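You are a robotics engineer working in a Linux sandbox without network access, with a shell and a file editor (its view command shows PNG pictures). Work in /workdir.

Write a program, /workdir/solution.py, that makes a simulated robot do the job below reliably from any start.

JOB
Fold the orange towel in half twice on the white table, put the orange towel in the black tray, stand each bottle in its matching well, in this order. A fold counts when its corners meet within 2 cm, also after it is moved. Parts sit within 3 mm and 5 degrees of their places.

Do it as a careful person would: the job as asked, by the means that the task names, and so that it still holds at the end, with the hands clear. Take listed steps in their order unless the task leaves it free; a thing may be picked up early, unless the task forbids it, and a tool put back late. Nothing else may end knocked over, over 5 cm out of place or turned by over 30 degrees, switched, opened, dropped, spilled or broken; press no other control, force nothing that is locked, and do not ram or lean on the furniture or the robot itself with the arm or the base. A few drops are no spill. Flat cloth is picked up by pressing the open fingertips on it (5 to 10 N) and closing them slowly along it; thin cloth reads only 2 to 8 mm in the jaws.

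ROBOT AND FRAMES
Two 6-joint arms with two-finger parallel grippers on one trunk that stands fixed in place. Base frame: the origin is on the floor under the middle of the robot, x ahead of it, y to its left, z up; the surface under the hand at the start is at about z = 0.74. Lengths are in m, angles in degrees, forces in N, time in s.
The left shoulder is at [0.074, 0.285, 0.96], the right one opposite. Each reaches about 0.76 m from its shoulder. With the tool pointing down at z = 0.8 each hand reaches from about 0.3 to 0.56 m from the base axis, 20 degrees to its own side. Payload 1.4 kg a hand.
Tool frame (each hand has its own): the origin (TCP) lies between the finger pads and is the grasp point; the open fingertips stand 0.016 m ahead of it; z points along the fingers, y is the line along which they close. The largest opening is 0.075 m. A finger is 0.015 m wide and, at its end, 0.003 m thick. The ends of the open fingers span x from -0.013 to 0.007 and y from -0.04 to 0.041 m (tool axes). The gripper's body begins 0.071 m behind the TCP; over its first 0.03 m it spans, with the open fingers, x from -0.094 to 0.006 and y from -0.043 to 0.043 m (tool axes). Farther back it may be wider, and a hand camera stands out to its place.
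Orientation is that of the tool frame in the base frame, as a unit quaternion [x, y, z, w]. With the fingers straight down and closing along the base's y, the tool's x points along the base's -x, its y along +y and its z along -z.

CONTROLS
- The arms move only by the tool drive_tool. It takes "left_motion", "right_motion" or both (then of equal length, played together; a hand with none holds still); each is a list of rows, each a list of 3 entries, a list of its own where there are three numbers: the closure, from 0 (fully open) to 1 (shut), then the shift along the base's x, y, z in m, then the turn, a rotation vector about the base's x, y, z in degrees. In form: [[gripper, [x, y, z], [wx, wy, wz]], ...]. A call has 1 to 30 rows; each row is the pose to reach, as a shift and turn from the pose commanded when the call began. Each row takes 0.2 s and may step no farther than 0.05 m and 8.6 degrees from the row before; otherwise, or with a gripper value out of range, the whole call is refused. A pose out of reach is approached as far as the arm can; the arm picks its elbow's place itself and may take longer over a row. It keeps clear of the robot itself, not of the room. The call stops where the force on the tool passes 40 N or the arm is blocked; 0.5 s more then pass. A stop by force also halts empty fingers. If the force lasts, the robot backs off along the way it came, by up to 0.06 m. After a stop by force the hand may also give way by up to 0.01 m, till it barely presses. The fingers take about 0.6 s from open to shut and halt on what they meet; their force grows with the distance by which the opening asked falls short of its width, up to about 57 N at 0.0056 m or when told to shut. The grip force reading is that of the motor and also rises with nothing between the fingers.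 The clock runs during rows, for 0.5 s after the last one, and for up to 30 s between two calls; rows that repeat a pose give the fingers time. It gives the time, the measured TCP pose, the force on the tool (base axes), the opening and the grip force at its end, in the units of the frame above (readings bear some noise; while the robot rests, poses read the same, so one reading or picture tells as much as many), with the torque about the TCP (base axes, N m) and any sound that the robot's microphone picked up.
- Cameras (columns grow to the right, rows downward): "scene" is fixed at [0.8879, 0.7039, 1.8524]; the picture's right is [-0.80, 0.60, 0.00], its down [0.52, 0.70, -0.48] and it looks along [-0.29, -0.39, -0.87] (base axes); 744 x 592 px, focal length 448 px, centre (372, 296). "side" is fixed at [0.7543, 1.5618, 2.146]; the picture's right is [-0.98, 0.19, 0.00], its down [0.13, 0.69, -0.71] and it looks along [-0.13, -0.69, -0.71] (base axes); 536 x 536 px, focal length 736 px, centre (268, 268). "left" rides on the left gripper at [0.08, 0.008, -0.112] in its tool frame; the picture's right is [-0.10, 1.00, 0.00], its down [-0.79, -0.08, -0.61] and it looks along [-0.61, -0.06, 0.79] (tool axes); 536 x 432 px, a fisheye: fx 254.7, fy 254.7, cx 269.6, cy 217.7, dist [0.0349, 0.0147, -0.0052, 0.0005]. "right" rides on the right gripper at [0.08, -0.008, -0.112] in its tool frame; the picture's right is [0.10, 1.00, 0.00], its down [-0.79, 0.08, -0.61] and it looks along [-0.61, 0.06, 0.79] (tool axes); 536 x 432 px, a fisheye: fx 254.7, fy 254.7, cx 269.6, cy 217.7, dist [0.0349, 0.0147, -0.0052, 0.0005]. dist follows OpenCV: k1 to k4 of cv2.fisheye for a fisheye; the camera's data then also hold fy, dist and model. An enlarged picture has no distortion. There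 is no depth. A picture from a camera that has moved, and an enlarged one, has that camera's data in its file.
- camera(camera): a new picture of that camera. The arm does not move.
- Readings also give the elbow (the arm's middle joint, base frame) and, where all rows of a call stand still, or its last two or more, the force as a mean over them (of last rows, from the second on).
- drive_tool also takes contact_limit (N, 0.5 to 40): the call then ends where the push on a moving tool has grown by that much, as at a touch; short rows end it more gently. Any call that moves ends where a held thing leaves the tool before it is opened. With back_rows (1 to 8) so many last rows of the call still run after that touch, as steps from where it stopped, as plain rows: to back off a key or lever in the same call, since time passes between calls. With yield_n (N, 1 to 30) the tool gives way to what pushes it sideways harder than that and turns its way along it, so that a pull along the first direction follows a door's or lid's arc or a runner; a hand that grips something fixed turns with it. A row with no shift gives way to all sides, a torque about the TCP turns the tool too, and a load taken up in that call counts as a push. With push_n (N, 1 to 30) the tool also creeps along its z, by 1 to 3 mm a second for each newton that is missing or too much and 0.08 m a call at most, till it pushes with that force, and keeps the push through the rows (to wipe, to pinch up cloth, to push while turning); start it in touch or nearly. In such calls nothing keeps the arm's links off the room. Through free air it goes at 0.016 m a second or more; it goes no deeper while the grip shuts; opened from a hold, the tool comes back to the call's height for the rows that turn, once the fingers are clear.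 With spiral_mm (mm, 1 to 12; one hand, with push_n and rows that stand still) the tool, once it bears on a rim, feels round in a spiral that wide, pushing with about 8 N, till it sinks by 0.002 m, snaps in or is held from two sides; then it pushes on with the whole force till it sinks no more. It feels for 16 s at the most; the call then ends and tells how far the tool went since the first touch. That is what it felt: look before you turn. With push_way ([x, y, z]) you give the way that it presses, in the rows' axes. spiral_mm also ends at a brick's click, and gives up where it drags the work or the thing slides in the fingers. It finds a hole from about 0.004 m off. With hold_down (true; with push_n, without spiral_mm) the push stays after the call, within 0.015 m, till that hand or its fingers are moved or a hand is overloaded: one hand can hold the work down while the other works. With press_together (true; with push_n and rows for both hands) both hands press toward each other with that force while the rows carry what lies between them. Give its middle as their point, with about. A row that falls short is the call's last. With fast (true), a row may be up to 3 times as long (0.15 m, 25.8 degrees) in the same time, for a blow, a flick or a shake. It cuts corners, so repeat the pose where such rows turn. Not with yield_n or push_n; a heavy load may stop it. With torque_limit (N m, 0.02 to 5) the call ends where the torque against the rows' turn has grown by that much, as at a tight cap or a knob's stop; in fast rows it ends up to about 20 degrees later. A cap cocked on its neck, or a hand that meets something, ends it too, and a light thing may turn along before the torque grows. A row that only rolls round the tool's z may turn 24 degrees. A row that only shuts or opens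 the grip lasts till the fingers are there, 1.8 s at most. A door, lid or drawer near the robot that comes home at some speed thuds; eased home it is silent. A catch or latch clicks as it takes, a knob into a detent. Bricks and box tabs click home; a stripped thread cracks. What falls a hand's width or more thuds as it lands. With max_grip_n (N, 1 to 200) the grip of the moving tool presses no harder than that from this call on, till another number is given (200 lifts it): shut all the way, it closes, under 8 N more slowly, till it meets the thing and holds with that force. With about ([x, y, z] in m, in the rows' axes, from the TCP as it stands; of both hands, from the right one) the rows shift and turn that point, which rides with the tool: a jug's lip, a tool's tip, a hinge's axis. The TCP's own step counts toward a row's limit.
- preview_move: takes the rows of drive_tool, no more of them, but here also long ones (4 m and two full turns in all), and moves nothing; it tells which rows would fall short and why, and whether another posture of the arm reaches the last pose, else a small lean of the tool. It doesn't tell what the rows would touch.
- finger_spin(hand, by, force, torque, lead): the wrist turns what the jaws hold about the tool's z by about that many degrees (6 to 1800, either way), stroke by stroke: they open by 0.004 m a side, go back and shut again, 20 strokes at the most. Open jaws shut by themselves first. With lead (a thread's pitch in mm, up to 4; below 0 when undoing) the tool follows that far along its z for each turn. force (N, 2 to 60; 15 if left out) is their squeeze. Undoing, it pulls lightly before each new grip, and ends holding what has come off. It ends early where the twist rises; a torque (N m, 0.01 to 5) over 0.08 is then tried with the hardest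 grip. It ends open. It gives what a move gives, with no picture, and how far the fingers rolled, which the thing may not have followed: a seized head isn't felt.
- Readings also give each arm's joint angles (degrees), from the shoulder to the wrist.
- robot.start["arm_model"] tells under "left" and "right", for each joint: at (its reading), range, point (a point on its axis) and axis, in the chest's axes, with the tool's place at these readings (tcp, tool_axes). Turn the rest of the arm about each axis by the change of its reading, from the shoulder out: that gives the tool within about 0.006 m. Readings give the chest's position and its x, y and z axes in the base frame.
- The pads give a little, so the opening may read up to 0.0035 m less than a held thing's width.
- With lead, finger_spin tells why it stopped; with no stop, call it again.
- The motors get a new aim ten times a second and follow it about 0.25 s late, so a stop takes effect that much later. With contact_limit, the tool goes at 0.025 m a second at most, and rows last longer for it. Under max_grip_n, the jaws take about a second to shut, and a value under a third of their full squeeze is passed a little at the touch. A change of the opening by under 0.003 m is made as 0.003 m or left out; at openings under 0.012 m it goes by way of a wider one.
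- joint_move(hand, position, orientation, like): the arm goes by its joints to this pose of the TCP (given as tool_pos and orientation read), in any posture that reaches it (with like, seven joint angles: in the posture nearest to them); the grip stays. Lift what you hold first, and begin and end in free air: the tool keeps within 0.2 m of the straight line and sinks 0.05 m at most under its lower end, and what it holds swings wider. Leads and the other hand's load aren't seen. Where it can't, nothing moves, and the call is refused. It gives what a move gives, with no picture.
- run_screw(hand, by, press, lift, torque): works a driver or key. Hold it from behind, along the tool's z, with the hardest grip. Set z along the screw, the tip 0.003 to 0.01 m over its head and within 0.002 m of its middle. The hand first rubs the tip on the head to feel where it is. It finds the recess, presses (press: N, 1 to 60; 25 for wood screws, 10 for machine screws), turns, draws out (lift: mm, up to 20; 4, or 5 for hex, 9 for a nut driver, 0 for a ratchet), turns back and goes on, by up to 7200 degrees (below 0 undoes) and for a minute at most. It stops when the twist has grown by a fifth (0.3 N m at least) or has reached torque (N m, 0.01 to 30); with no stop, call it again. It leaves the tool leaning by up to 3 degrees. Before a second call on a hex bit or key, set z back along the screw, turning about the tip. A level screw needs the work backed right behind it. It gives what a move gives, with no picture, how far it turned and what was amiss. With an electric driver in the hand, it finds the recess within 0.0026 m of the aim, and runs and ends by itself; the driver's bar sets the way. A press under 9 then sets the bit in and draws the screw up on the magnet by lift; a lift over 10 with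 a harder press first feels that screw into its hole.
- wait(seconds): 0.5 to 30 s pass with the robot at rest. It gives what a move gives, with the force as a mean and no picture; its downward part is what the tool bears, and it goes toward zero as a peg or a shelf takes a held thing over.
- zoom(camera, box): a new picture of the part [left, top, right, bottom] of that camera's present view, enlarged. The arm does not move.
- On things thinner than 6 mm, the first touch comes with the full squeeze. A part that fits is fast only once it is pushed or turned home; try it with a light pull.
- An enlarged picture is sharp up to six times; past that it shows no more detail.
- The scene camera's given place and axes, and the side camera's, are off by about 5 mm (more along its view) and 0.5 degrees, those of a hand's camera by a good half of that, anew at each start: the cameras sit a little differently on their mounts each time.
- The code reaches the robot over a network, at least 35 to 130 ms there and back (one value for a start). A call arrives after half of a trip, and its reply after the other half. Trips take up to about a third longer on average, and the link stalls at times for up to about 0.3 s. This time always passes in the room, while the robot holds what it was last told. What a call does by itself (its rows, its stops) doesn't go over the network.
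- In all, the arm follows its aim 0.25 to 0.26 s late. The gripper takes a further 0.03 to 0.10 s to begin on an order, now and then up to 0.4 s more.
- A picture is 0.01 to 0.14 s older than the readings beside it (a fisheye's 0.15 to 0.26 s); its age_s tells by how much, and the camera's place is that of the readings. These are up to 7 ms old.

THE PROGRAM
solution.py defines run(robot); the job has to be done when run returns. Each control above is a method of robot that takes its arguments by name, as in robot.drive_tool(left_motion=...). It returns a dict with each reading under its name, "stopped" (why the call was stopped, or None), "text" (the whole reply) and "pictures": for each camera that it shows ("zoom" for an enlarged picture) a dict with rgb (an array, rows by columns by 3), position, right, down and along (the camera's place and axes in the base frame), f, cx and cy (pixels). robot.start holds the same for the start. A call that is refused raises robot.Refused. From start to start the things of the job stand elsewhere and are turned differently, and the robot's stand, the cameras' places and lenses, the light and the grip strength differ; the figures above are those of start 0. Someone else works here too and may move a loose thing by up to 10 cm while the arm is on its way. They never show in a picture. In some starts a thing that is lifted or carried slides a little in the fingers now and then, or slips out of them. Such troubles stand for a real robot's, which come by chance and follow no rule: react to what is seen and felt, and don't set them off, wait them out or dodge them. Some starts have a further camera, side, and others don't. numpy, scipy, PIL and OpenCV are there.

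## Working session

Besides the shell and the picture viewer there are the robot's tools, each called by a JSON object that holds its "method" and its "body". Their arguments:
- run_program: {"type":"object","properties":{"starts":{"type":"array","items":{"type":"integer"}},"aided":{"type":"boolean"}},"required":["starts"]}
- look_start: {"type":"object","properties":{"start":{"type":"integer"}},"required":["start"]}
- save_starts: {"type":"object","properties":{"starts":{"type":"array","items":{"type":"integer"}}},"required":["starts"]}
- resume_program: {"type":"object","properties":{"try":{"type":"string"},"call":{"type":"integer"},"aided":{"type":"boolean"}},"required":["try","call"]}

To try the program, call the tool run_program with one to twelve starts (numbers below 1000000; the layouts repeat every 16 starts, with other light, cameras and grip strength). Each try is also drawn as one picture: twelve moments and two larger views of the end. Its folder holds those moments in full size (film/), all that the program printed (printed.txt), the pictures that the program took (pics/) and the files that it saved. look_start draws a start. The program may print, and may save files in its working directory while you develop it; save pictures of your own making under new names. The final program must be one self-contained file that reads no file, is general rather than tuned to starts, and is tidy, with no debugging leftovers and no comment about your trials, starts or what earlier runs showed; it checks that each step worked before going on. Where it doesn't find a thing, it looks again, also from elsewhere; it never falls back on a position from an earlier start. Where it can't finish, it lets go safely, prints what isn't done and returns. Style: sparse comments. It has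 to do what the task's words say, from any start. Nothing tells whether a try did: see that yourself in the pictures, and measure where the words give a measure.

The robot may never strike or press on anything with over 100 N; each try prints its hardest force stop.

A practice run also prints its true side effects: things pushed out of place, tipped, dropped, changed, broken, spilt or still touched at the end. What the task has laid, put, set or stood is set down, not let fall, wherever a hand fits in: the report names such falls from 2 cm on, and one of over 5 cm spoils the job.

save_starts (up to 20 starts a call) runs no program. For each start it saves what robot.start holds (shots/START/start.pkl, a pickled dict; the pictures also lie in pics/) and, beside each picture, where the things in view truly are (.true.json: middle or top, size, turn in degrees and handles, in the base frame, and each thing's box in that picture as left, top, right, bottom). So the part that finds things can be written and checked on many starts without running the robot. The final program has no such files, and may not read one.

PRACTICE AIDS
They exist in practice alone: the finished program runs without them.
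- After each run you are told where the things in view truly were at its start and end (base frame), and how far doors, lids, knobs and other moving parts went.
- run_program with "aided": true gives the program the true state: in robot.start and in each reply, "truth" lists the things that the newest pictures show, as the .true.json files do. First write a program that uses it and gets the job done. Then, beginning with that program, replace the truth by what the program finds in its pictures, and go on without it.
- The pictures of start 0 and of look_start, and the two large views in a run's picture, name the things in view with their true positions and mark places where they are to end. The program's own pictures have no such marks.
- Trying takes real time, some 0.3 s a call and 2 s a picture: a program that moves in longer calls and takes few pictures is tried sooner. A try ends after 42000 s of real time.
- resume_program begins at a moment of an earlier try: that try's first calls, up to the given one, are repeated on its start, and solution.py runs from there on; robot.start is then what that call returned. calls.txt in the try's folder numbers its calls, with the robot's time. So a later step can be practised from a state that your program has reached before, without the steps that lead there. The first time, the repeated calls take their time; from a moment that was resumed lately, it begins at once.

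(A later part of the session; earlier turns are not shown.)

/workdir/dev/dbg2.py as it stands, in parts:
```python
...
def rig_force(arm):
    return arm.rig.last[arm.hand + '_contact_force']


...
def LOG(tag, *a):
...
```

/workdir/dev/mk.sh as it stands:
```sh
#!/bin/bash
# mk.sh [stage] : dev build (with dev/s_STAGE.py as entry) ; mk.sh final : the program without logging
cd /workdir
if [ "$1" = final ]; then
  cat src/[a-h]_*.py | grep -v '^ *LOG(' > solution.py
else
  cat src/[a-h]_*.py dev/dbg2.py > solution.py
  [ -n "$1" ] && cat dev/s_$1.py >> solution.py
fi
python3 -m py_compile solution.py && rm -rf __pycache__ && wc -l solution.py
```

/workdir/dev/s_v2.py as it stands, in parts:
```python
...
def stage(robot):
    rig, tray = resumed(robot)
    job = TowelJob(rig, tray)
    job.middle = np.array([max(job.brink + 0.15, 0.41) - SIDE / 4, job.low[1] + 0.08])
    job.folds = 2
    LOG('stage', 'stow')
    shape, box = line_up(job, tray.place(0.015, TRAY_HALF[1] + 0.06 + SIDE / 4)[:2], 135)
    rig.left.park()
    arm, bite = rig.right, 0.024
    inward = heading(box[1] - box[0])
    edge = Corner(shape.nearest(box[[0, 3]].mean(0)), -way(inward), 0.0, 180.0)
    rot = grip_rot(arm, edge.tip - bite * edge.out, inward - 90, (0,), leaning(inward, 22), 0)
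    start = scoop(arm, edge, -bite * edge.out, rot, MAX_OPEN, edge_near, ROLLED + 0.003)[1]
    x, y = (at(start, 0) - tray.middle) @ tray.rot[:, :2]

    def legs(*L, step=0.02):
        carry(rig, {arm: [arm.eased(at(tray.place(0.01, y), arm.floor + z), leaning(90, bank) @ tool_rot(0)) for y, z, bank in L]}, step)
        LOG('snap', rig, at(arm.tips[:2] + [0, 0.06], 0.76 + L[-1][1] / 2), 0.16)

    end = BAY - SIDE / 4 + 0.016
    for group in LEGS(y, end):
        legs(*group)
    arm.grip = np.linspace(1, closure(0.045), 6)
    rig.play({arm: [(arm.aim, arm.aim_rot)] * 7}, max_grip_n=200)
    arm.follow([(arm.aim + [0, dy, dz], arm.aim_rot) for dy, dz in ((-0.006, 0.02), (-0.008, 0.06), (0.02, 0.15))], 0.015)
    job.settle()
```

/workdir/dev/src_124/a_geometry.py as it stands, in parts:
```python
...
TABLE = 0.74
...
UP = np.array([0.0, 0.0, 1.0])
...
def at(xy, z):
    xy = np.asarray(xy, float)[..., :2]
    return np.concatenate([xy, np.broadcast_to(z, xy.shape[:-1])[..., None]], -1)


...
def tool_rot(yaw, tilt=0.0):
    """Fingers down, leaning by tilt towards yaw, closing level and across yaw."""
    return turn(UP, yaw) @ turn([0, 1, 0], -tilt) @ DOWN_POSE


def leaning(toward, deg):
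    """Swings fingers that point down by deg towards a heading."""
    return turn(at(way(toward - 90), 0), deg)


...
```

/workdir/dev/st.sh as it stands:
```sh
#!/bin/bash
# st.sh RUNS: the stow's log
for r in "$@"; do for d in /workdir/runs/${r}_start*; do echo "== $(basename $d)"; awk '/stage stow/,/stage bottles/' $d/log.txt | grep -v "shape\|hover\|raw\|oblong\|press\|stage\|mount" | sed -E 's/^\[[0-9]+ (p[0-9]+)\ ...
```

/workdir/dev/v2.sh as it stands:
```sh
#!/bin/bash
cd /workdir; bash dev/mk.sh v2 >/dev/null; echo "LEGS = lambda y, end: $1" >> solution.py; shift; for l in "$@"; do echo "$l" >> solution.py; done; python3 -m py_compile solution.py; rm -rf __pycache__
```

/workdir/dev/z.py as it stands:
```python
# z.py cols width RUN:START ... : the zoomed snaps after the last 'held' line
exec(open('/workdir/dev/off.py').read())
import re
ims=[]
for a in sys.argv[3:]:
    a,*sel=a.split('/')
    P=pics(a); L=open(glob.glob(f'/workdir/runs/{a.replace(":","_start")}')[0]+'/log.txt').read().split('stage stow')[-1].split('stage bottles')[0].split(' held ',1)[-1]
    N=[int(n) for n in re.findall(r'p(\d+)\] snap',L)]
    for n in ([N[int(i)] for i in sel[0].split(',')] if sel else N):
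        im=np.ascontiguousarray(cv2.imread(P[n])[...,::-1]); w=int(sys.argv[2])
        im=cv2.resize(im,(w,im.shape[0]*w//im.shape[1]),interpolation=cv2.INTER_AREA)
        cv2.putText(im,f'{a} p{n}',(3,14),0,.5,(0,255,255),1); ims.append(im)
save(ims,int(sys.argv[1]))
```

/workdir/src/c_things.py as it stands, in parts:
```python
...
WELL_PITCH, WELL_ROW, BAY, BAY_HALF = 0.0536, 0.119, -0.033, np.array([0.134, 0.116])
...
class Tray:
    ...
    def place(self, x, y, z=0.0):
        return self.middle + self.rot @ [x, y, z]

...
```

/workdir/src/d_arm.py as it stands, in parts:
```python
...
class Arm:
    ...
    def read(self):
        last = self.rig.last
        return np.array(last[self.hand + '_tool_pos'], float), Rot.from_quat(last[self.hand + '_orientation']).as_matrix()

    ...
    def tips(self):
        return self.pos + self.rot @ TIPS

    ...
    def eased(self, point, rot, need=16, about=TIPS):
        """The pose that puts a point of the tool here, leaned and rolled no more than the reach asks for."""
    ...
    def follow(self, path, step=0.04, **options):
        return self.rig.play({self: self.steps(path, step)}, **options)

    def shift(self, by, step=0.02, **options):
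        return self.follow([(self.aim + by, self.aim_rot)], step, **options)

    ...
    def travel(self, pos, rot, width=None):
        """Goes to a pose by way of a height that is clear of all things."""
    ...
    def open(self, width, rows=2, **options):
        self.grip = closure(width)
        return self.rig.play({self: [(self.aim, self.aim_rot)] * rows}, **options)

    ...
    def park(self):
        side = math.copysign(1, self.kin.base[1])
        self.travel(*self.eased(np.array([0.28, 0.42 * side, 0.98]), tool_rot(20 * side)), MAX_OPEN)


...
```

{"method": "resume_program", "body": {"try": "124_start30", "call": 220, "aided": true}}

```text
start 30: the program ran to its end; ended at 389 s after 54 calls; force stops 0; side effects: none; picture: runs/135_start30/film.png
truly, at the start (base frame, m): orange towel middle [0.505, 0.301, 0.761], its own corners [[0.462, 0.36, 0.743], [0.394, 0.252, 0.743], [0.676, 0.253, 0.745], [0.519, 0.42, 0.744]], 30% lying open; white table top [0.65, 0.115, 0.74], turned -90.0 degrees; black tray top [0.47, -0.108, 0.744], turned -90.0 degrees; glaze bottle middle [0.437, -0.388, 0.795], turned -154.0 degrees; polish bottle middle [0.514, -0.387, 0.795], turned -126.0 degrees; sealant bottle middle [0.534, -0.306, 0.79], turned -42.0 degrees; compound bottle middle [0.339, -0.334, 0.79], turned 60.0 degrees; wax bottle middle [0.788, -0.207, 0.785], turned 98.0 degrees; black tray middle [0.47, -0.075, 0.755], turned -90.0 degrees; timing belt middle [0.53, -0.735, 0.751], turned 0.0 degrees
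truly, at the end (base frame, m): orange towel middle [0.464, -0.118, 0.756], its own corners [[0.357, -0.064, 0.76], [0.359, -0.061, 0.756], [0.36, -0.06, 0.75], [0.357, -0.081, 0.767]], 26% lying open; white table top [0.65, 0.115, 0.74], turned -90.0 degrees; black tray top [0.471, -0.108, 0.744], turned -90.0 degrees; glaze bottle middle [0.437, -0.388, 0.795], turned -154.0 degrees; polish bottle middle [0.514, -0.387, 0.795], turned -126.0 degrees; sealant bottle middle [0.534, -0.306, 0.79], turned -42.0 degrees; compound bottle middle [0.339, -0.334, 0.79], turned 60.0 degrees; wax bottle middle [0.788, -0.207, 0.785], turned 98.0 degrees; black tray middle [0.471, -0.075, 0.755], turned -90.0 degrees
```

{"method": "resume_program", "body": {"try": "124_start17", "call": 212, "aided": true}}

```text
start 17: the program ran to its end; ended at 388 s after 48 calls; force stops 0; side effects: none; picture: runs/136_start17/film.png
truly, at the start (base frame, m): orange towel middle [0.506, 0.284, 0.761], its own corners [[0.497, 0.341, 0.743], [0.38, 0.297, 0.743], [0.609, 0.182, 0.745], [0.541, 0.387, 0.744]], 31% lying open; white table top [0.6, 0.065, 0.74], turned -90.0 degrees; black tray top [0.42, -0.158, 0.744], turned -90.0 degrees; glaze bottle middle [0.331, -0.355, 0.795], turned 174.0 degrees; polish bottle middle [0.449, -0.423, 0.795], turned 26.0 degrees; sealant bottle middle [0.375, -0.418, 0.79], turned -113.0 degrees; compound bottle middle [0.449, -0.331, 0.79], turned 153.0 degrees; wax bottle middle [0.698, -0.322, 0.785], turned 121.0 degrees; black tray middle [0.42, -0.125, 0.755], turned -90.0 degrees
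truly, at the end (base frame, m): orange towel middle [0.419, -0.169, 0.756], its own corners [[0.332, -0.105, 0.768], [0.326, -0.087, 0.761], [0.326, -0.088, 0.752], [0.326, -0.092, 0.747]], 26% lying open; white table top [0.6, 0.065, 0.74], turned -90.0 degrees; black tray top [0.42, -0.158, 0.744], turned -90.0 degrees; glaze bottle middle [0.331, -0.355, 0.795], turned 174.0 degrees; polish bottle middle [0.449, -0.423, 0.795], turned 26.0 degrees; sealant bottle middle [0.375, -0.418, 0.79], turned -113.0 degrees; compound bottle middle [0.449, -0.331, 0.79], turned 153.0 degrees; wax bottle middle [0.698, -0.322, 0.785], turned 121.0 degrees; black tray middle [0.42, -0.125, 0.755], turned -90.0 degrees
```

```bash
cd /workdir && bash dev/st.sh 135 136; python3 dev/z.py 6 300 135:30/0,1,2,3,4,5 136:17/0,1,2,3,4,5
```

```text
== 135_start30
p3 snap ALL 10 (489 306 745) ((2 2 6) (3 3 12) (-7 6 20))|p6 snap ALL 14 (391 316 745) ((-1 2 6) (-4 2 12) (-10 -9 19))|p8 touch right floor 0 miss [-3. 1.7] False (-1 -1 4)|p9 touch right floor 0 miss [0 0.0851] False (-2 -2 1)|p9 shut right [ 6.3 12.4 14.6] (-2 -4 2)|p9 held right 0|p10 snap ALL 17 (360 163 745) ((-2 2 6) (-4 0 11) (-4 -15 17))|p11 snap ALL 25 (366 95 773) ((-2 -3 5) (-4 -7 11) (-5 -25 20))|p12 snap ALL 29 (359 45 777) ((-1 -4 5) (-3 -9 11) (-3 -29 19))|p13 snap ALL 22 (354 -10 751) ((-1 -2 6) (-3 -5 10) (-2 -22 20))|p14 snap ALL 21 (359 -59 750) ((-2 -1 5) (-4 -5 10) (-3 -21 17))|p17 snap ALL 21 (360 -60 750) ((-1 -1 6) (-3 -4 10) (-3 -21 17))|p17 stowed [-120.8 -121.1] [99.9 97.3] 0 0|p17 end 388
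== 136_start17
p3 snap ALL 18 (421 225 743) ((11 -2 2) (18 1 12) (6 -8 26))|p6 snap ALL 16 (324 247 743) ((1 10 3) (-2 16 12) (6 4 23))|p8 touch right floor 0 miss [-1.8 0. ] False (-0 0 4)|p8 shut right [8.2 8.3 9.7] (3 3 5)|p8 held right 0|p9 snap ALL 19 (323 121 743) ((1 11 3) (-1 14 13) (7 -3 21))|p10 snap ALL 21 (333 51 763) ((1 3 5) (0 4 17) (4 -17 32))|p11 snap ALL 21 (321 0 769) ((0 2 5) (0 2 17) (5 -18 26))|p12 snap ALL 17 (321 -43 762) ((0 0 10) (2 0 20) (6 -16 18))|p13 snap ALL 20 (326 -92 747) ((0 4 5) (0 5 14) (6 -14 21))|p16 snap ALL 19 (326 -92 747) ((0 4 5) (0 5 14) (6 -13 21))|p16 stowed [-109.6 -117.6] [88.6 79. ] 0 0|p16 end 388
```

View /tmp/m.png

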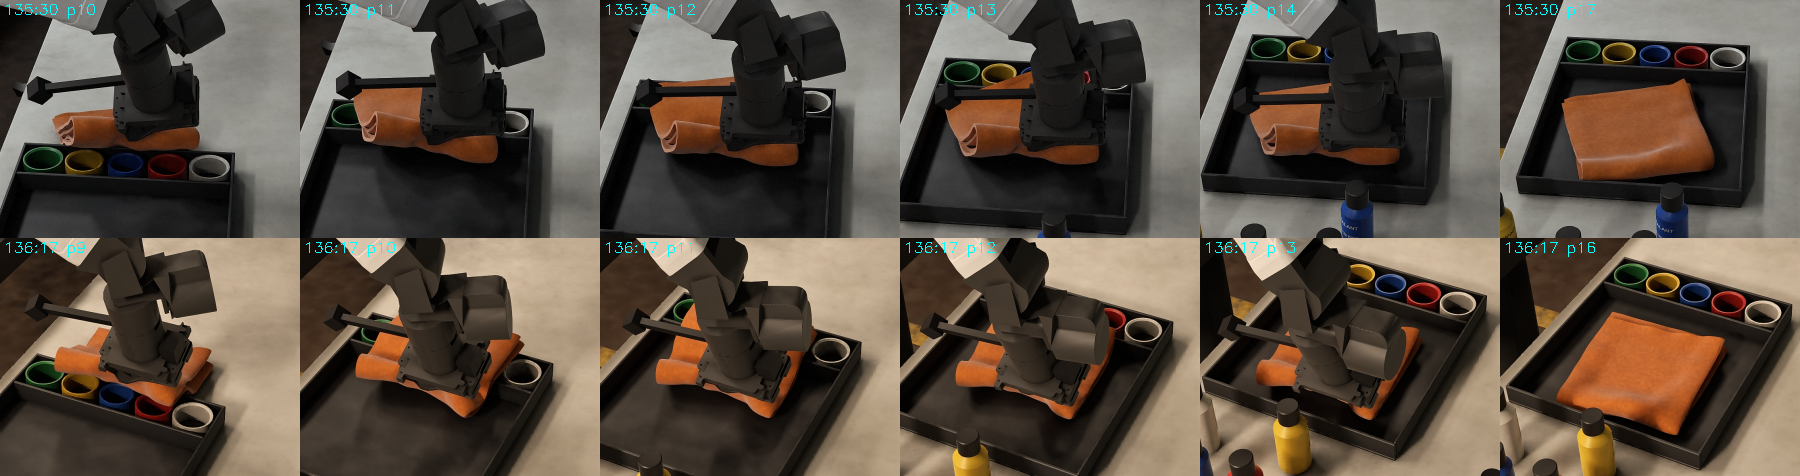

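```bash
cd /workdir && python3 - <<'E'
s=open('dev/s_v2.py').read()
s=s.replace("""    arm.grip = np.linspace""","""    left = rig.left
    pose = lambda x, y, z: left.eased(at(tray.place(x, y), TABLE + z), leaning(-90, 15) @ tool_rot(-25))
    for stroke in STROKES:
        left.travel(*pose(*stroke[0][:2], 0.07), 0.0)
        sag = at(left.aim - left.pos, 0)
        left.follow([(p + sag, r) for p, r in [pose(*leg) for leg in stroke[:2]]], 0.008)
        LOG('stroke', 1000 * (left.tips - at(tray.middle, TABLE)), rig_force(left))
        left.follow([(p + sag, r) for p, r in [pose(*leg) for leg in stroke[2:]]], 0.006)
        LOG('stroke', 1000 * (left.tips - at(tray.middle, TABLE)), rig_force(left))
        left.shift(UP * 0.07)
        LOG('snap', rig, tray.place(-0.02, BAY), 0.15)
    left.park()
    arm.grip = np.linspace""")
s=s.replace("""    x, y = (at(start, 0)""","""    LOG('snap', rig, at(arm.tips[:2] + [0, 0.06], 0.76), 0.14)
    x, y = (at(start, 0)""")
open('dev/s_v2.py','w').write(s)
E
bash dev/v2.sh "[[(y - 0.005, 0.04, 22), (0.165, 0.052, 22), (0.125, 0.052, 22), (0.07, 0.048, 22), (0.04, 0.03, 22), (0.0, 0.02, 22), (-0.05, 0.018, 22), (end, 0.014, 22)]]" "STROKES = [[(-0.04, 0.0, 0.04), (-0.04, 0.0, 0.01), (-0.054, 0.032, 0.01)]] * 2"
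```

```text
(no output)
```

{"method": "resume_program", "body": {"try": "124_start30", "call": 220, "aided": true}}

```text
start 30: the program ran to its end; ended at 419 s after 57 calls; force stops 0; side effects: none; picture: runs/137_start30/film.png
truly, at the start (base frame, m): orange towel middle [0.505, 0.301, 0.761], its own corners [[0.462, 0.36, 0.743], [0.394, 0.252, 0.743], [0.676, 0.253, 0.745], [0.519, 0.42, 0.744]], 30% lying open; white table top [0.65, 0.115, 0.74], turned -90.0 degrees; black tray top [0.47, -0.108, 0.744], turned -90.0 degrees; glaze bottle middle [0.437, -0.388, 0.795], turned -154.0 degrees; polish bottle middle [0.514, -0.387, 0.795], turned -126.0 degrees; sealant bottle middle [0.534, -0.306, 0.79], turned -42.0 degrees; compound bottle middle [0.339, -0.334, 0.79], turned 60.0 degrees; wax bottle middle [0.788, -0.207, 0.785], turned 98.0 degrees; black tray middle [0.47, -0.075, 0.755], turned -90.0 degrees; timing belt middle [0.53, -0.735, 0.751], turned 0.0 degrees
truly, at the end (base frame, m): orange towel middle [0.461, -0.115, 0.756], its own corners [[0.349, -0.071, 0.761], [0.351, -0.066, 0.756], [0.352, -0.064, 0.75], [0.351, -0.087, 0.768]], 26% lying open; white table top [0.65, 0.115, 0.74], turned -90.0 degrees; black tray top [0.471, -0.108, 0.744], turned -90.0 degrees; glaze bottle middle [0.437, -0.388, 0.795], turned -154.0 degrees; polish bottle middle [0.514, -0.387, 0.795], turned -126.0 degrees; sealant bottle middle [0.534, -0.306, 0.79], turned -42.0 degrees; compound bottle middle [0.339, -0.334, 0.79], turned 60.0 degrees; wax bottle middle [0.788, -0.207, 0.785], turned 98.0 degrees; black tray middle [0.471, -0.075, 0.755], turned -90.0 degrees
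```

{"method": "resume_program", "body": {"try": "124_start17", "call": 212, "aided": true}}

```text
start 17: the program ran to its end; ended at 416 s after 52 calls; force stops 0; side effects: none; picture: runs/138_start17/film.png
truly, at the start (base frame, m): orange towel middle [0.506, 0.284, 0.761], its own corners [[0.497, 0.341, 0.743], [0.38, 0.297, 0.743], [0.609, 0.182, 0.745], [0.541, 0.387, 0.744]], 31% lying open; white table top [0.6, 0.065, 0.74], turned -90.0 degrees; black tray top [0.42, -0.158, 0.744], turned -90.0 degrees; glaze bottle middle [0.331, -0.355, 0.795], turned 174.0 degrees; polish bottle middle [0.449, -0.423, 0.795], turned 26.0 degrees; sealant bottle middle [0.375, -0.418, 0.79], turned -113.0 degrees; compound bottle middle [0.449, -0.331, 0.79], turned 153.0 degrees; wax bottle middle [0.698, -0.322, 0.785], turned 121.0 degrees; black tray middle [0.42, -0.125, 0.755], turned -90.0 degrees
truly, at the end (base frame, m): orange towel middle [0.418, -0.17, 0.756], its own corners [[0.33, -0.105, 0.77], [0.324, -0.088, 0.761], [0.324, -0.089, 0.752], [0.324, -0.093, 0.747]], 26% lying open; white table top [0.6, 0.065, 0.74], turned -90.0 degrees; black tray top [0.42, -0.158, 0.744], turned -90.0 degrees; glaze bottle middle [0.331, -0.355, 0.795], turned 174.0 degrees; polish bottle middle [0.449, -0.423, 0.795], turned 26.0 degrees; sealant bottle middle [0.375, -0.418, 0.79], turned -113.0 degrees; compound bottle middle [0.449, -0.331, 0.79], turned 153.0 degrees; wax bottle middle [0.698, -0.322, 0.785], turned 121.0 degrees; black tray middle [0.42, -0.125, 0.755], turned -90.0 degrees
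```

```bash
cd /workdir && bash dev/st.sh 137 138; python3 dev/z.py 5 340 137:30/0,1,2,3,4 138:17/0,1,2,3,4
```

```text
== 137_start30
p3 snap ALL 10 (489 306 745) ((2 2 6) (3 3 12) (-7 6 20))|p6 snap ALL 14 (391 315 745) ((-1 2 6) (-4 2 12) (-10 -9 19))|p8 touch right floor 0 miss [-1.7 2.6] False (-2 -1 5)|p9 touch right floor 0 miss [-0 0.0086] False (-1 -3 3)|p9 shut right [ 7.3 10. 14. ] (-1 -1 3)|p9 held right 0|p10 snap ALL 13 (394 306 745) ((-2 2 6) (-4 3 12) (-9 -9 19))|p11 snap ALL 25 (354 -63 750) ((-2 -2 6) (-4 -7 10) (-2 -25 18))|p11 stroke [-39.6 -0.4 20.5] (0 0 1)|p11 stroke [-49.3 18.8 20.4] (7 -6 0)|p12 snap ALL 24 (353 -63 750) ((-2 -2 6) (-4 -7 10) (-2 -24 17))|p12 stroke [-37.8 -3. 21.4] (4 -4 1)|p12 stroke [-47.4 16.4 20.4] (4 -3 1)|p13 snap ALL 24 (352 -64 750) ((-1 -2 6) (-3 -7 10) (-1 -24 17))|p16 snap ALL 23 (352 -64 750) ((-1 -2 6) (-3 -7 11) (-1 -23 18))|p16 stowed [-127.3 -121.8] [ 98.6 103.7] 0 0|p16 end 418
== 138_start17
p3 snap ALL 18 (421 225 743) ((11 -2 2) (18 1 12) (6 -8 26))|p6 snap ALL 16 (322 246 743) ((1 10 3) (-2 16 12) (7 5 23))|p8 touch right floor 0 miss [-1 -0.2557] False (0 -1 5)|p8 shut right [7.5 8. 9.2] (1 1 5)|p8 held right 0|p9 snap ALL 17 (324 238 743) ((2 11 3) (-1 17 12) (7 2 22))|p10 snap ALL 19 (328 -92 747) ((1 4 5) (1 5 14) (6 -13 21))|p10 stroke [-37.1 -4.3 20.6] (6 -7 1)|p10 stroke [-46.3 13.4 20.4] (0 -1 1)|p11 snap ALL 18 (326 -92 747) ((0 4 5) (0 5 14) (5 -12 21))|p11 stroke [-40.3 -0.1 20.5] (-1 3 3)|p11 stroke [-47.3 15.3 20.8] (3 -4 1)|p12 snap ALL 19 (324 -93 747) ((0 4 5) (0 5 14) (6 -13 21))|p15 snap ALL 18 (324 -93 747) ((0 4 5) (0 5 14) (6 -12 23))|p15 stowed [-109.7 -116.2] [88.7 77.4] 0 0|p15 end 415
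```

View /tmp/m.png

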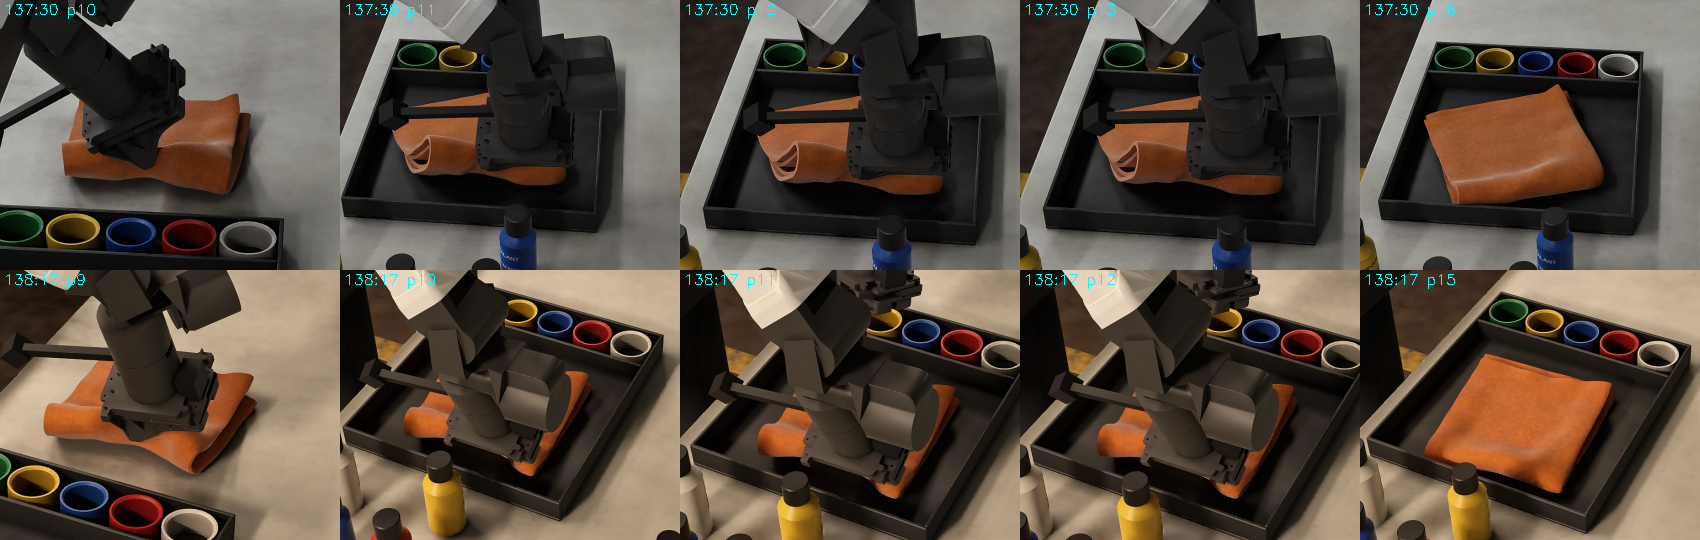

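```bash
cd /workdir && sed -i 's/SIDE \/ 4)\[:2\], 135)/SIDE \/ 4)[:2], WANTED)/; s/    left.park()\n    arm.grip/XX/' dev/s_v2.py && python3 - <<'E'
s=open('/workdir/dev/s_v2.py').read()
a=s.index("    left = rig.left\n"); b=s.index("    arm.grip = np.linspace")
s=s[:a]+s[b:]
s=s.replace("arm, bite = rig.right, 0.024","arm, bite = rig.right, BITE").replace("leaning(inward, 22)","leaning(inward, BANK)")
s+="\n\nBITE, BANK, WANTED = 0.024, 22, 45\n"
open('/workdir/dev/s_v2.py','w').write(s)
E
bash dev/v2.sh "[[(y - 0.005, 0.04, 22), (0.165, 0.052, 22), (0.125, 0.052, 22)], [(0.07, 0.048, 22), (0.04, 0.03, 22)], [(0.0, 0.02, 22), (-0.05, 0.018, 22), (end, 0.014, 22)]]"
```

```text
(no output)
```

{"method": "resume_program", "body": {"try": "124_start30", "call": 220, "aided": true}}

```text
start 30: the program ran to its end; ended at 376 s after 45 calls; force stops 0; side effects: none; picture: runs/139_start30/film.png
truly, at the start (base frame, m): orange towel middle [0.505, 0.301, 0.761], its own corners [[0.462, 0.36, 0.743], [0.394, 0.252, 0.743], [0.676, 0.253, 0.745], [0.519, 0.42, 0.744]], 30% lying open; white table top [0.65, 0.115, 0.74], turned -90.0 degrees; black tray top [0.47, -0.108, 0.744], turned -90.0 degrees; glaze bottle middle [0.437, -0.388, 0.795], turned -154.0 degrees; polish bottle middle [0.514, -0.387, 0.795], turned -126.0 degrees; sealant bottle middle [0.534, -0.306, 0.79], turned -42.0 degrees; compound bottle middle [0.339, -0.334, 0.79], turned 60.0 degrees; wax bottle middle [0.788, -0.207, 0.785], turned 98.0 degrees; black tray middle [0.47, -0.075, 0.755], turned -90.0 degrees; timing belt middle [0.53, -0.735, 0.751], turned 0.0 degrees
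truly, at the end (base frame, m): orange towel middle [0.462, -0.111, 0.759], its own corners [[0.521, -0.007, 0.76], [0.519, -0.009, 0.754], [0.514, -0.006, 0.75], [0.504, -0.005, 0.769]], 25% lying open; white table top [0.65, 0.115, 0.74], turned -90.0 degrees; black tray top [0.471, -0.108, 0.744], turned -90.0 degrees; glaze bottle middle [0.437, -0.388, 0.795], turned -154.0 degrees; polish bottle middle [0.514, -0.387, 0.795], turned -126.0 degrees; sealant bottle middle [0.534, -0.306, 0.79], turned -42.0 degrees; compound bottle middle [0.339, -0.334, 0.79], turned 60.0 degrees; wax bottle middle [0.788, -0.207, 0.785], turned 98.0 degrees; black tray middle [0.471, -0.075, 0.755], turned -90.0 degrees
```

{"method": "resume_program", "body": {"try": "124_start17", "call": 212, "aided": true}}

```text
start 17: the program ran to its end; ended at 395 s after 50 calls; force stops 0; side effects: none; picture: runs/140_start17/film.png
truly, at the start (base frame, m): orange towel middle [0.506, 0.284, 0.761], its own corners [[0.497, 0.341, 0.743], [0.38, 0.297, 0.743], [0.609, 0.182, 0.745], [0.541, 0.387, 0.744]], 31% lying open; white table top [0.6, 0.065, 0.74], turned -90.0 degrees; black tray top [0.42, -0.158, 0.744], turned -90.0 degrees; glaze bottle middle [0.331, -0.355, 0.795], turned 174.0 degrees; polish bottle middle [0.449, -0.423, 0.795], turned 26.0 degrees; sealant bottle middle [0.375, -0.418, 0.79], turned -113.0 degrees; compound bottle middle [0.449, -0.331, 0.79], turned 153.0 degrees; wax bottle middle [0.698, -0.322, 0.785], turned 121.0 degrees; black tray middle [0.42, -0.125, 0.755], turned -90.0 degrees
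truly, at the end (base frame, m): orange towel middle [0.421, -0.161, 0.757], its own corners [[0.501, -0.084, 0.769], [0.512, -0.078, 0.757], [0.502, -0.081, 0.748], [0.485, -0.059, 0.747]], 27% lying open; white table top [0.6, 0.065, 0.74], turned -90.0 degrees; black tray top [0.42, -0.158, 0.744], turned -90.0 degrees; glaze bottle middle [0.331, -0.355, 0.795], turned 174.0 degrees; polish bottle middle [0.449, -0.423, 0.795], turned 26.0 degrees; sealant bottle middle [0.375, -0.418, 0.79], turned -113.0 degrees; compound bottle middle [0.449, -0.331, 0.79], turned 153.0 degrees; wax bottle middle [0.698, -0.322, 0.785], turned 121.0 degrees; black tray middle [0.42, -0.125, 0.755], turned -90.0 degrees
```

```bash
cd /workdir && bash dev/st.sh 139 140; python3 dev/z.py 5 340 139:30/0,1,2,3,4 140:17/0,1,2,3,4
```

```text
== 139_start30
p3 snap ALL 10 (489 306 745) ((2 2 6) (3 3 12) (-7 6 20))|p6 snap ALL 12 (572 303 745) ((3 1 6) (5 2 12) (-5 8 19))|p8 touch right floor 0 miss [-2.3 -0.4] False (-0 -0 5)|p8 shut right [11.7 11.5 11.1] (-2 -1 3)|p8 held right 0|p9 snap ALL 12 (569 287 745) ((3 1 6) (5 2 12) (-5 9 19))|p10 snap ALL 13 (507 211 745) ((2 2 6) (3 3 12) (-10 5 19))|p11 snap ALL 14 (528 125 745) ((3 -3 6) (5 -2 12) (-9 0 19))|p12 snap ALL 17 (514 -7 751) ((6 -3 3) (7 -1 10) (-10 2 18))|p15 snap ALL 17 (514 -6 750) ((5 -3 4) (7 -1 10) (-10 1 19))|p15 stowed [-133.7 -117.1] [103.8 105.3] 0 0|p15 end 375
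== 140_start17
p3 snap ALL 18 (421 225 743) ((11 -2 2) (18 1 12) (6 -8 26))|p6 snap ALL 18 (498 263 743) ((12 -3 2) (18 -1 12) (6 -8 25))|p8 touch right floor 0 miss [-2.4 -2.4] False (0 -1 5)|p9 touch right floor 0 miss [ 0.524 -0.2819] False (-0 -0 4)|p9 shut right [6.4 9. 9.7] (-6 -5 4)|p9 held right 0|p10 snap ALL 18 (498 243 743) ((11 -4 2) (18 -2 12) (5 -9 25))|p11 snap ALL 18 (489 139 743) ((12 -3 2) (18 -1 11) (7 -7 21))|p12 snap ALL 24 (489 57 744) ((13 -9 25) (22 -9 37) (10 -15 53))|p13 snap ALL 31 (486 -60 747) ((15 -22 1) (25 -19 11) (14 -25 24))|p16 snap ALL 33 (485 -59 747) ((17 -22 1) (27 -19 10) (16 -25 22))|p16 stowed [-104.8 -104.5] [100.8 91.7] 0 0|p16 end 395
```

View /tmp/m.png

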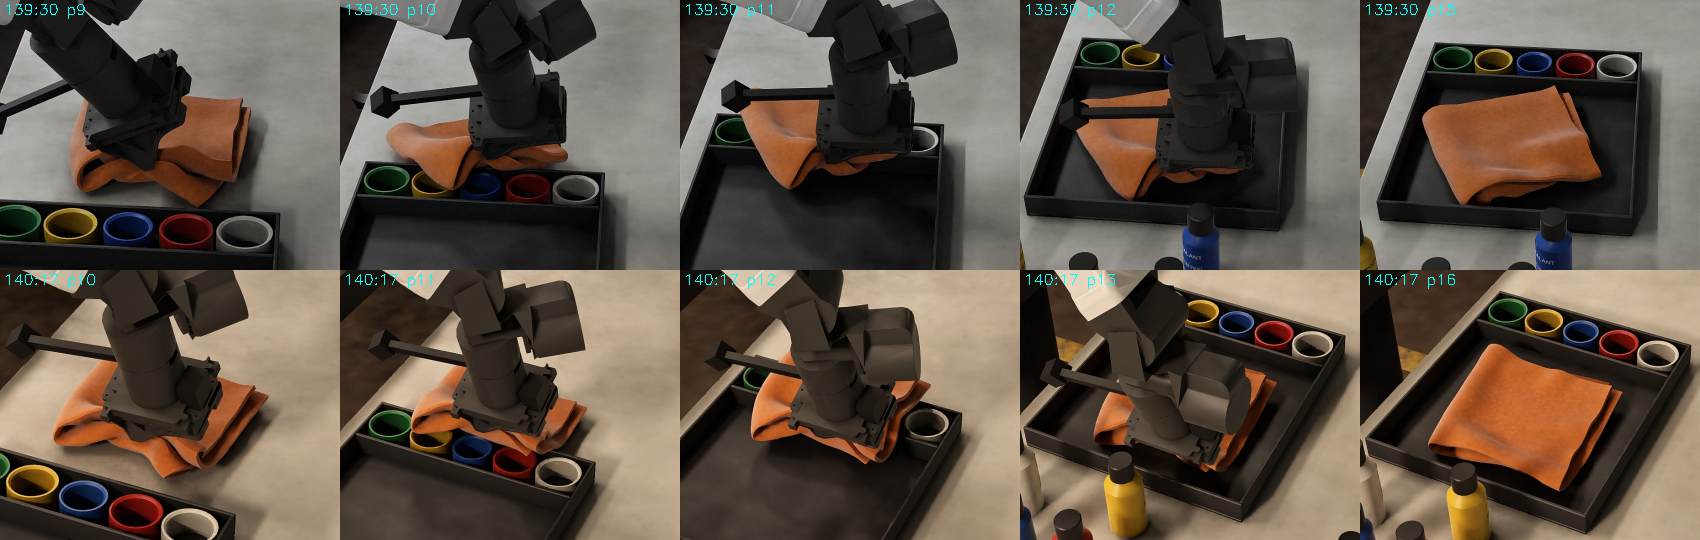

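```bash
cd /workdir && sed -i "s/        LOG('snap', rig, at(arm.tips\[:2\] + \[0, 0.06\], 0.76 + L/        LOG('bank', round(math.degrees(math.asin(arm.rot[1, 2]))), round(1000 * (arm.tips[2] - TABLE)))\n&/" dev/s_v2.py && bash dev/v2.sh "[[(y - 0.005, 0.03, 10), (0.165, 0.05, -10), (0.125, 0.05, -15)], [(0.07, 0.046, -15), (0.04, 0.03, -15)], [(0.0, 0.02, -15), (-0.05, 0.018, -15), (end, 0.018, -15)], [(end, 0.014, 10)]]" "BITE, BANK, WANTED = 0.024, 30, 135"
```

```text
(no output)
```

{"method": "resume_program", "body": {"try": "124_start30", "call": 220, "aided": true}}

```text
start 30: the program ran to its end; ended at 380 s after 47 calls; force stops 0; side effects: none; picture: runs/141_start30/film.png
truly, at the start (base frame, m): orange towel middle [0.505, 0.301, 0.761], its own corners [[0.462, 0.36, 0.743], [0.394, 0.252, 0.743], [0.676, 0.253, 0.745], [0.519, 0.42, 0.744]], 30% lying open; white table top [0.65, 0.115, 0.74], turned -90.0 degrees; black tray top [0.47, -0.108, 0.744], turned -90.0 degrees; glaze bottle middle [0.437, -0.388, 0.795], turned -154.0 degrees; polish bottle middle [0.514, -0.387, 0.795], turned -126.0 degrees; sealant bottle middle [0.534, -0.306, 0.79], turned -42.0 degrees; compound bottle middle [0.339, -0.334, 0.79], turned 60.0 degrees; wax bottle middle [0.788, -0.207, 0.785], turned 98.0 degrees; black tray middle [0.47, -0.075, 0.755], turned -90.0 degrees; timing belt middle [0.53, -0.735, 0.751], turned 0.0 degrees
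truly, at the end (base frame, m): orange towel middle [0.466, -0.117, 0.756], its own corners [[0.371, -0.04, 0.761], [0.373, -0.041, 0.755], [0.373, -0.041, 0.75], [0.371, -0.052, 0.768]], 26% lying open; white table top [0.65, 0.115, 0.74], turned -90.0 degrees; black tray top [0.471, -0.113, 0.744], turned -90.0 degrees; glaze bottle middle [0.437, -0.388, 0.795], turned -154.0 degrees; polish bottle middle [0.514, -0.387, 0.795], turned -126.0 degrees; sealant bottle middle [0.534, -0.306, 0.79], turned -42.0 degrees; compound bottle middle [0.339, -0.334, 0.79], turned 60.0 degrees; wax bottle middle [0.788, -0.207, 0.785], turned 98.0 degrees; black tray middle [0.471, -0.08, 0.755], turned -90.0 degrees
```

{"method": "resume_program", "body": {"try": "124_start17", "call": 212, "aided": true}}

```text
start 17: the program ran to its end; ended at 387 s after 47 calls; force stops 0; side effects: none; picture: runs/142_start17/film.png
truly, at the start (base frame, m): orange towel middle [0.506, 0.284, 0.761], its own corners [[0.497, 0.341, 0.743], [0.38, 0.297, 0.743], [0.609, 0.182, 0.745], [0.541, 0.387, 0.744]], 31% lying open; white table top [0.6, 0.065, 0.74], turned -90.0 degrees; black tray top [0.42, -0.158, 0.744], turned -90.0 degrees; glaze bottle middle [0.331, -0.355, 0.795], turned 174.0 degrees; polish bottle middle [0.449, -0.423, 0.795], turned 26.0 degrees; sealant bottle middle [0.375, -0.418, 0.79], turned -113.0 degrees; compound bottle middle [0.449, -0.331, 0.79], turned 153.0 degrees; wax bottle middle [0.698, -0.322, 0.785], turned 121.0 degrees; black tray middle [0.42, -0.125, 0.755], turned -90.0 degrees
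truly, at the end (base frame, m): orange towel middle [0.425, -0.165, 0.756], its own corners [[0.35, -0.085, 0.769], [0.35, -0.068, 0.761], [0.348, -0.071, 0.749], [0.342, -0.076, 0.747]], 26% lying open; white table top [0.6, 0.065, 0.74], turned -90.0 degrees; black tray top [0.42, -0.161, 0.744], turned -90.0 degrees; glaze bottle middle [0.331, -0.355, 0.795], turned 174.0 degrees; polish bottle middle [0.449, -0.423, 0.795], turned 26.0 degrees; sealant bottle middle [0.375, -0.418, 0.79], turned -113.0 degrees; compound bottle middle [0.449, -0.331, 0.79], turned 153.0 degrees; wax bottle middle [0.698, -0.322, 0.785], turned 121.0 degrees; black tray middle [0.42, -0.128, 0.755], turned -90.0 degrees
```

```bash
cd /workdir && bash dev/st.sh 141 142; python3 dev/z.py 6 300 141:30/0,1,2,3,4,5 142:17/0,1,2,3,4,5
```

```text
== 141_start30
p3 snap ALL 10 (489 306 745) ((2 2 6) (3 3 12) (-7 6 20))|p6 snap ALL 14 (391 314 745) ((-2 3 6) (-4 3 12) (-10 -8 19))|p8 touch right floor 0 miss [-1.6 1.4] False (-1 -1 6)|p8 shut right [13.3 12.1 16.7] (1 1 3)|p8 held right 0|p9 snap ALL 14 (393 312 745) ((-2 2 6) (-4 3 12) (-9 -10 19))|p9 bank 7 60|p10 traymoved [ 0. -5. 0.]|p10 snap ALL 14 (375 198 745) ((-1 2 6) (-4 2 12) (-7 -11 19))|p10 bank -3 49|p11 snap ALL 13 (393 118 746) ((-1 -1 7) (-3 0 16) (-6 -11 36))|p11 bank -12 30|p12 snap ALL 12 (374 -37 750) ((0 0 5) (-2 1 12) (-2 -11 19))|p12 bank 10 26|p13 snap ALL 13 (373 -42 750) ((0 0 5) (-2 1 12) (-1 -12 20))|p13 call right astray [ 1.8 -8.3 -11.9] 0 right hand out of reach, approached as far as the arm can: row 11 (r|p16 snap ALL 12 (373 -41 750) ((0 0 5) (-2 1 11) (-2 -11 18))|p16 stowed [-110.9 -108.5] [90.4 87.9] 0 0|p16 end 379
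== 142_start17
p3 snap ALL 18 (421 225 743) ((11 -2 2) (18 1 12) (6 -8 26))|p6 snap ALL 16 (321 246 743) ((1 10 3) (-2 16 12) (6 4 23))|p8 touch right floor 0 miss [-1.8 -0.4] False (-1 -2 5)|p8 shut right [ 8.7 8.7 10.5] (-2 -3 4)|p8 held right 0|p9 snap ALL 17 (320 245 743) ((1 10 3) (-1 16 12) (6 1 24))|p9 bank -6 56|p10 traymoved [ 0. -3. 0.]|p10 snap ALL 16 (351 158 743) ((3 10 3) (1 16 12) (6 1 23))|p10 bank -14 43|p11 snap ALL 18 (351 57 767) ((6 2 7) (6 4 21) (7 -14 28))|p11 bank -14 25|p12 snap ALL 18 (342 -77 747) ((6 6 2) (8 9 14) (8 -9 22))|p12 bank 10 22|p13 snap ALL 18 (342 -77 747) ((6 5 2) (8 9 14) (8 -9 22))|p16 snap ALL 17 (342 -76 747) ((6 5 2) (8 8 14) (8 -9 22))|p16 stowed [ -97.5 -102.7] [106.2 92.4] 0 0|p16 end 386
```

View /tmp/m.png

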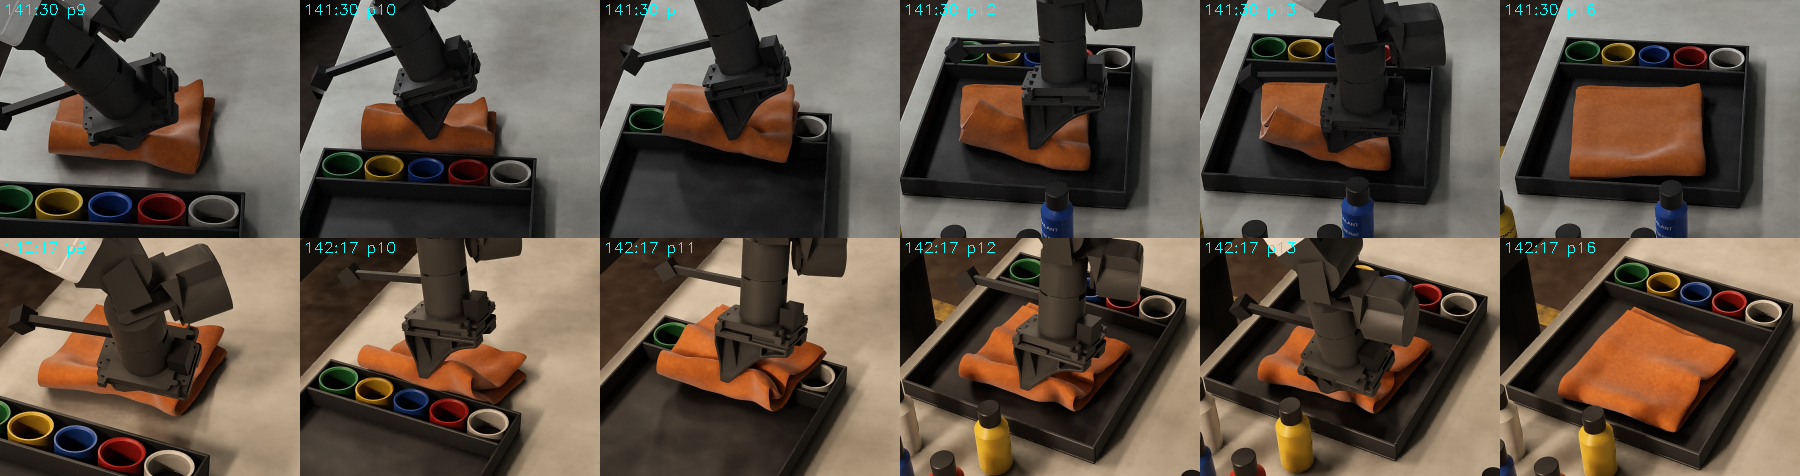

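```bash
cd /workdir && bash dev/v2.sh "[[(y - 0.005, 0.035, 10), (0.18, 0.066, -10), (0.125, 0.068, -20)], [(0.07, 0.066, -20), (0.04, 0.05, -20)], [(0.0, 0.03, -20), (-0.05, 0.022, -20), (end, 0.02, -20)], [(end, 0.014, 10)]]" "BITE, BANK, WANTED = 0.024, 30, 135"
```

```text
(no output)
```

{"method": "resume_program", "body": {"try": "124_start30", "call": 220, "aided": true}}

```text
start 30: the program ran to its end; ended at 380 s after 47 calls; force stops 0; side effects: none; picture: runs/143_start30/film.png
truly, at the start (base frame, m): orange towel middle [0.505, 0.301, 0.761], its own corners [[0.462, 0.36, 0.743], [0.394, 0.252, 0.743], [0.676, 0.253, 0.745], [0.519, 0.42, 0.744]], 30% lying open; white table top [0.65, 0.115, 0.74], turned -90.0 degrees; black tray top [0.47, -0.108, 0.744], turned -90.0 degrees; glaze bottle middle [0.437, -0.388, 0.795], turned -154.0 degrees; polish bottle middle [0.514, -0.387, 0.795], turned -126.0 degrees; sealant bottle middle [0.534, -0.306, 0.79], turned -42.0 degrees; compound bottle middle [0.339, -0.334, 0.79], turned 60.0 degrees; wax bottle middle [0.788, -0.207, 0.785], turned 98.0 degrees; black tray middle [0.47, -0.075, 0.755], turned -90.0 degrees; timing belt middle [0.53, -0.735, 0.751], turned 0.0 degrees
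truly, at the end (base frame, m): orange towel middle [0.472, -0.12, 0.756], its own corners [[0.383, -0.036, 0.761], [0.386, -0.038, 0.755], [0.386, -0.038, 0.749], [0.381, -0.05, 0.768]], 26% lying open; white table top [0.65, 0.115, 0.74], turned -90.0 degrees; black tray top [0.471, -0.108, 0.744], turned -90.0 degrees; glaze bottle middle [0.437, -0.388, 0.795], turned -154.0 degrees; polish bottle middle [0.514, -0.387, 0.795], turned -126.0 degrees; sealant bottle middle [0.534, -0.306, 0.79], turned -42.0 degrees; compound bottle middle [0.339, -0.334, 0.79], turned 60.0 degrees; wax bottle middle [0.788, -0.207, 0.785], turned 98.0 degrees; black tray middle [0.471, -0.075, 0.755], turned -90.0 degrees
```

{"method": "resume_program", "body": {"try": "124_start17", "call": 212, "aided": true}}

```text
start 17: the program ran to its end; ended at 388 s after 47 calls; force stops 0; side effects: none; picture: runs/144_start17/film.png
truly, at the start (base frame, m): orange towel middle [0.506, 0.284, 0.761], its own corners [[0.497, 0.341, 0.743], [0.38, 0.297, 0.743], [0.609, 0.182, 0.745], [0.541, 0.387, 0.744]], 31% lying open; white table top [0.6, 0.065, 0.74], turned -90.0 degrees; black tray top [0.42, -0.158, 0.744], turned -90.0 degrees; glaze bottle middle [0.331, -0.355, 0.795], turned 174.0 degrees; polish bottle middle [0.449, -0.423, 0.795], turned 26.0 degrees; sealant bottle middle [0.375, -0.418, 0.79], turned -113.0 degrees; compound bottle middle [0.449, -0.331, 0.79], turned 153.0 degrees; wax bottle middle [0.698, -0.322, 0.785], turned 121.0 degrees; black tray middle [0.42, -0.125, 0.755], turned -90.0 degrees
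truly, at the end (base frame, m): orange towel middle [0.426, -0.169, 0.756], its own corners [[0.347, -0.091, 0.768], [0.345, -0.073, 0.759], [0.347, -0.081, 0.749], [0.342, -0.087, 0.747]], 26% lying open; white table top [0.6, 0.065, 0.74], turned -90.0 degrees; black tray top [0.42, -0.158, 0.744], turned -90.0 degrees; glaze bottle middle [0.331, -0.355, 0.795], turned 174.0 degrees; polish bottle middle [0.449, -0.423, 0.795], turned 26.0 degrees; sealant bottle middle [0.375, -0.418, 0.79], turned -113.0 degrees; compound bottle middle [0.449, -0.331, 0.79], turned 153.0 degrees; wax bottle middle [0.698, -0.322, 0.785], turned 121.0 degrees; black tray middle [0.42, -0.125, 0.755], turned -90.0 degrees
```

```bash
cd /workdir && bash dev/st.sh 143 144 | sed 's/p[0-9]* touch[^|]*|//g'
```

```text
== 143_start30
p3 snap ALL 10 (489 306 745) ((2 2 6) (3 3 12) (-7 6 20))|p6 snap ALL 14 (390 314 745) ((-1 3 6) (-4 3 12) (-10 -8 19))|p8 shut right [12.1 12. 15.7] (0 -1 3)|p8 held right 0|p9 snap ALL 16 (392 311 745) ((-1 2 6) (-4 3 12) (-8 -12 19))|p9 bank 2 75|p10 snap ALL 14 (389 188 745) ((-1 2 6) (-4 3 12) (-7 -11 19))|p10 bank -7 62|p11 snap ALL 10 (395 113 747) ((0 2 9) (-3 4 18) (-6 -6 45))|p11 bank -17 32|p12 snap ALL 13 (387 -33 749) ((1 0 6) (-3 1 12) (-4 -12 19))|p12 bank 10 26|p13 snap ALL 14 (386 -39 749) ((0 1 6) (-3 2 12) (-5 -12 19))|p13 call right astray [ 2.4 -7.8 -10.9] 1 right hand out of reach, approached as far as the arm can: row 11 (r|p16 snap ALL 14 (386 -38 749) ((0 0 6) (-3 2 12) (-5 -12 19))|p16 stowed [ -99.5 -111.8] [101.5 81.1] 0 0|p16 end 379
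== 144_start17
p3 snap ALL 18 (421 225 743) ((11 -2 2) (18 1 12) (6 -8 26))|p6 snap ALL 16 (322 247 743) ((1 10 3) (-2 16 12) (7 4 23))|p8 shut right [ 6.5 9.6 11.5] (-1 -2 5)|p8 held right 0|p9 snap ALL 17 (322 246 743) ((2 10 3) (-1 16 12) (7 1 23))|p9 bank -10 68|p10 snap ALL 17 (358 139 743) ((3 10 3) (1 17 12) (6 1 22))|p10 bank -17 54|p11 snap ALL 16 (349 52 762) ((5 3 6) (3 12 15) (6 -4 32))|p11 bank -19 28|p12 snap ALL 18 (344 -88 747) ((4 5 2) (3 14 12) (5 -4 21))|p12 bank 10 22|p13 snap ALL 18 (344 -89 747) ((4 5 2) (3 13 12) (5 -5 21))|p16 snap ALL 18 (342 -87 747) ((5 6 2) (3 14 12) (5 -4 21))|p16 stowed [ -96. -109.7] [104.7 84.4] 0 0|p16 end 387
```

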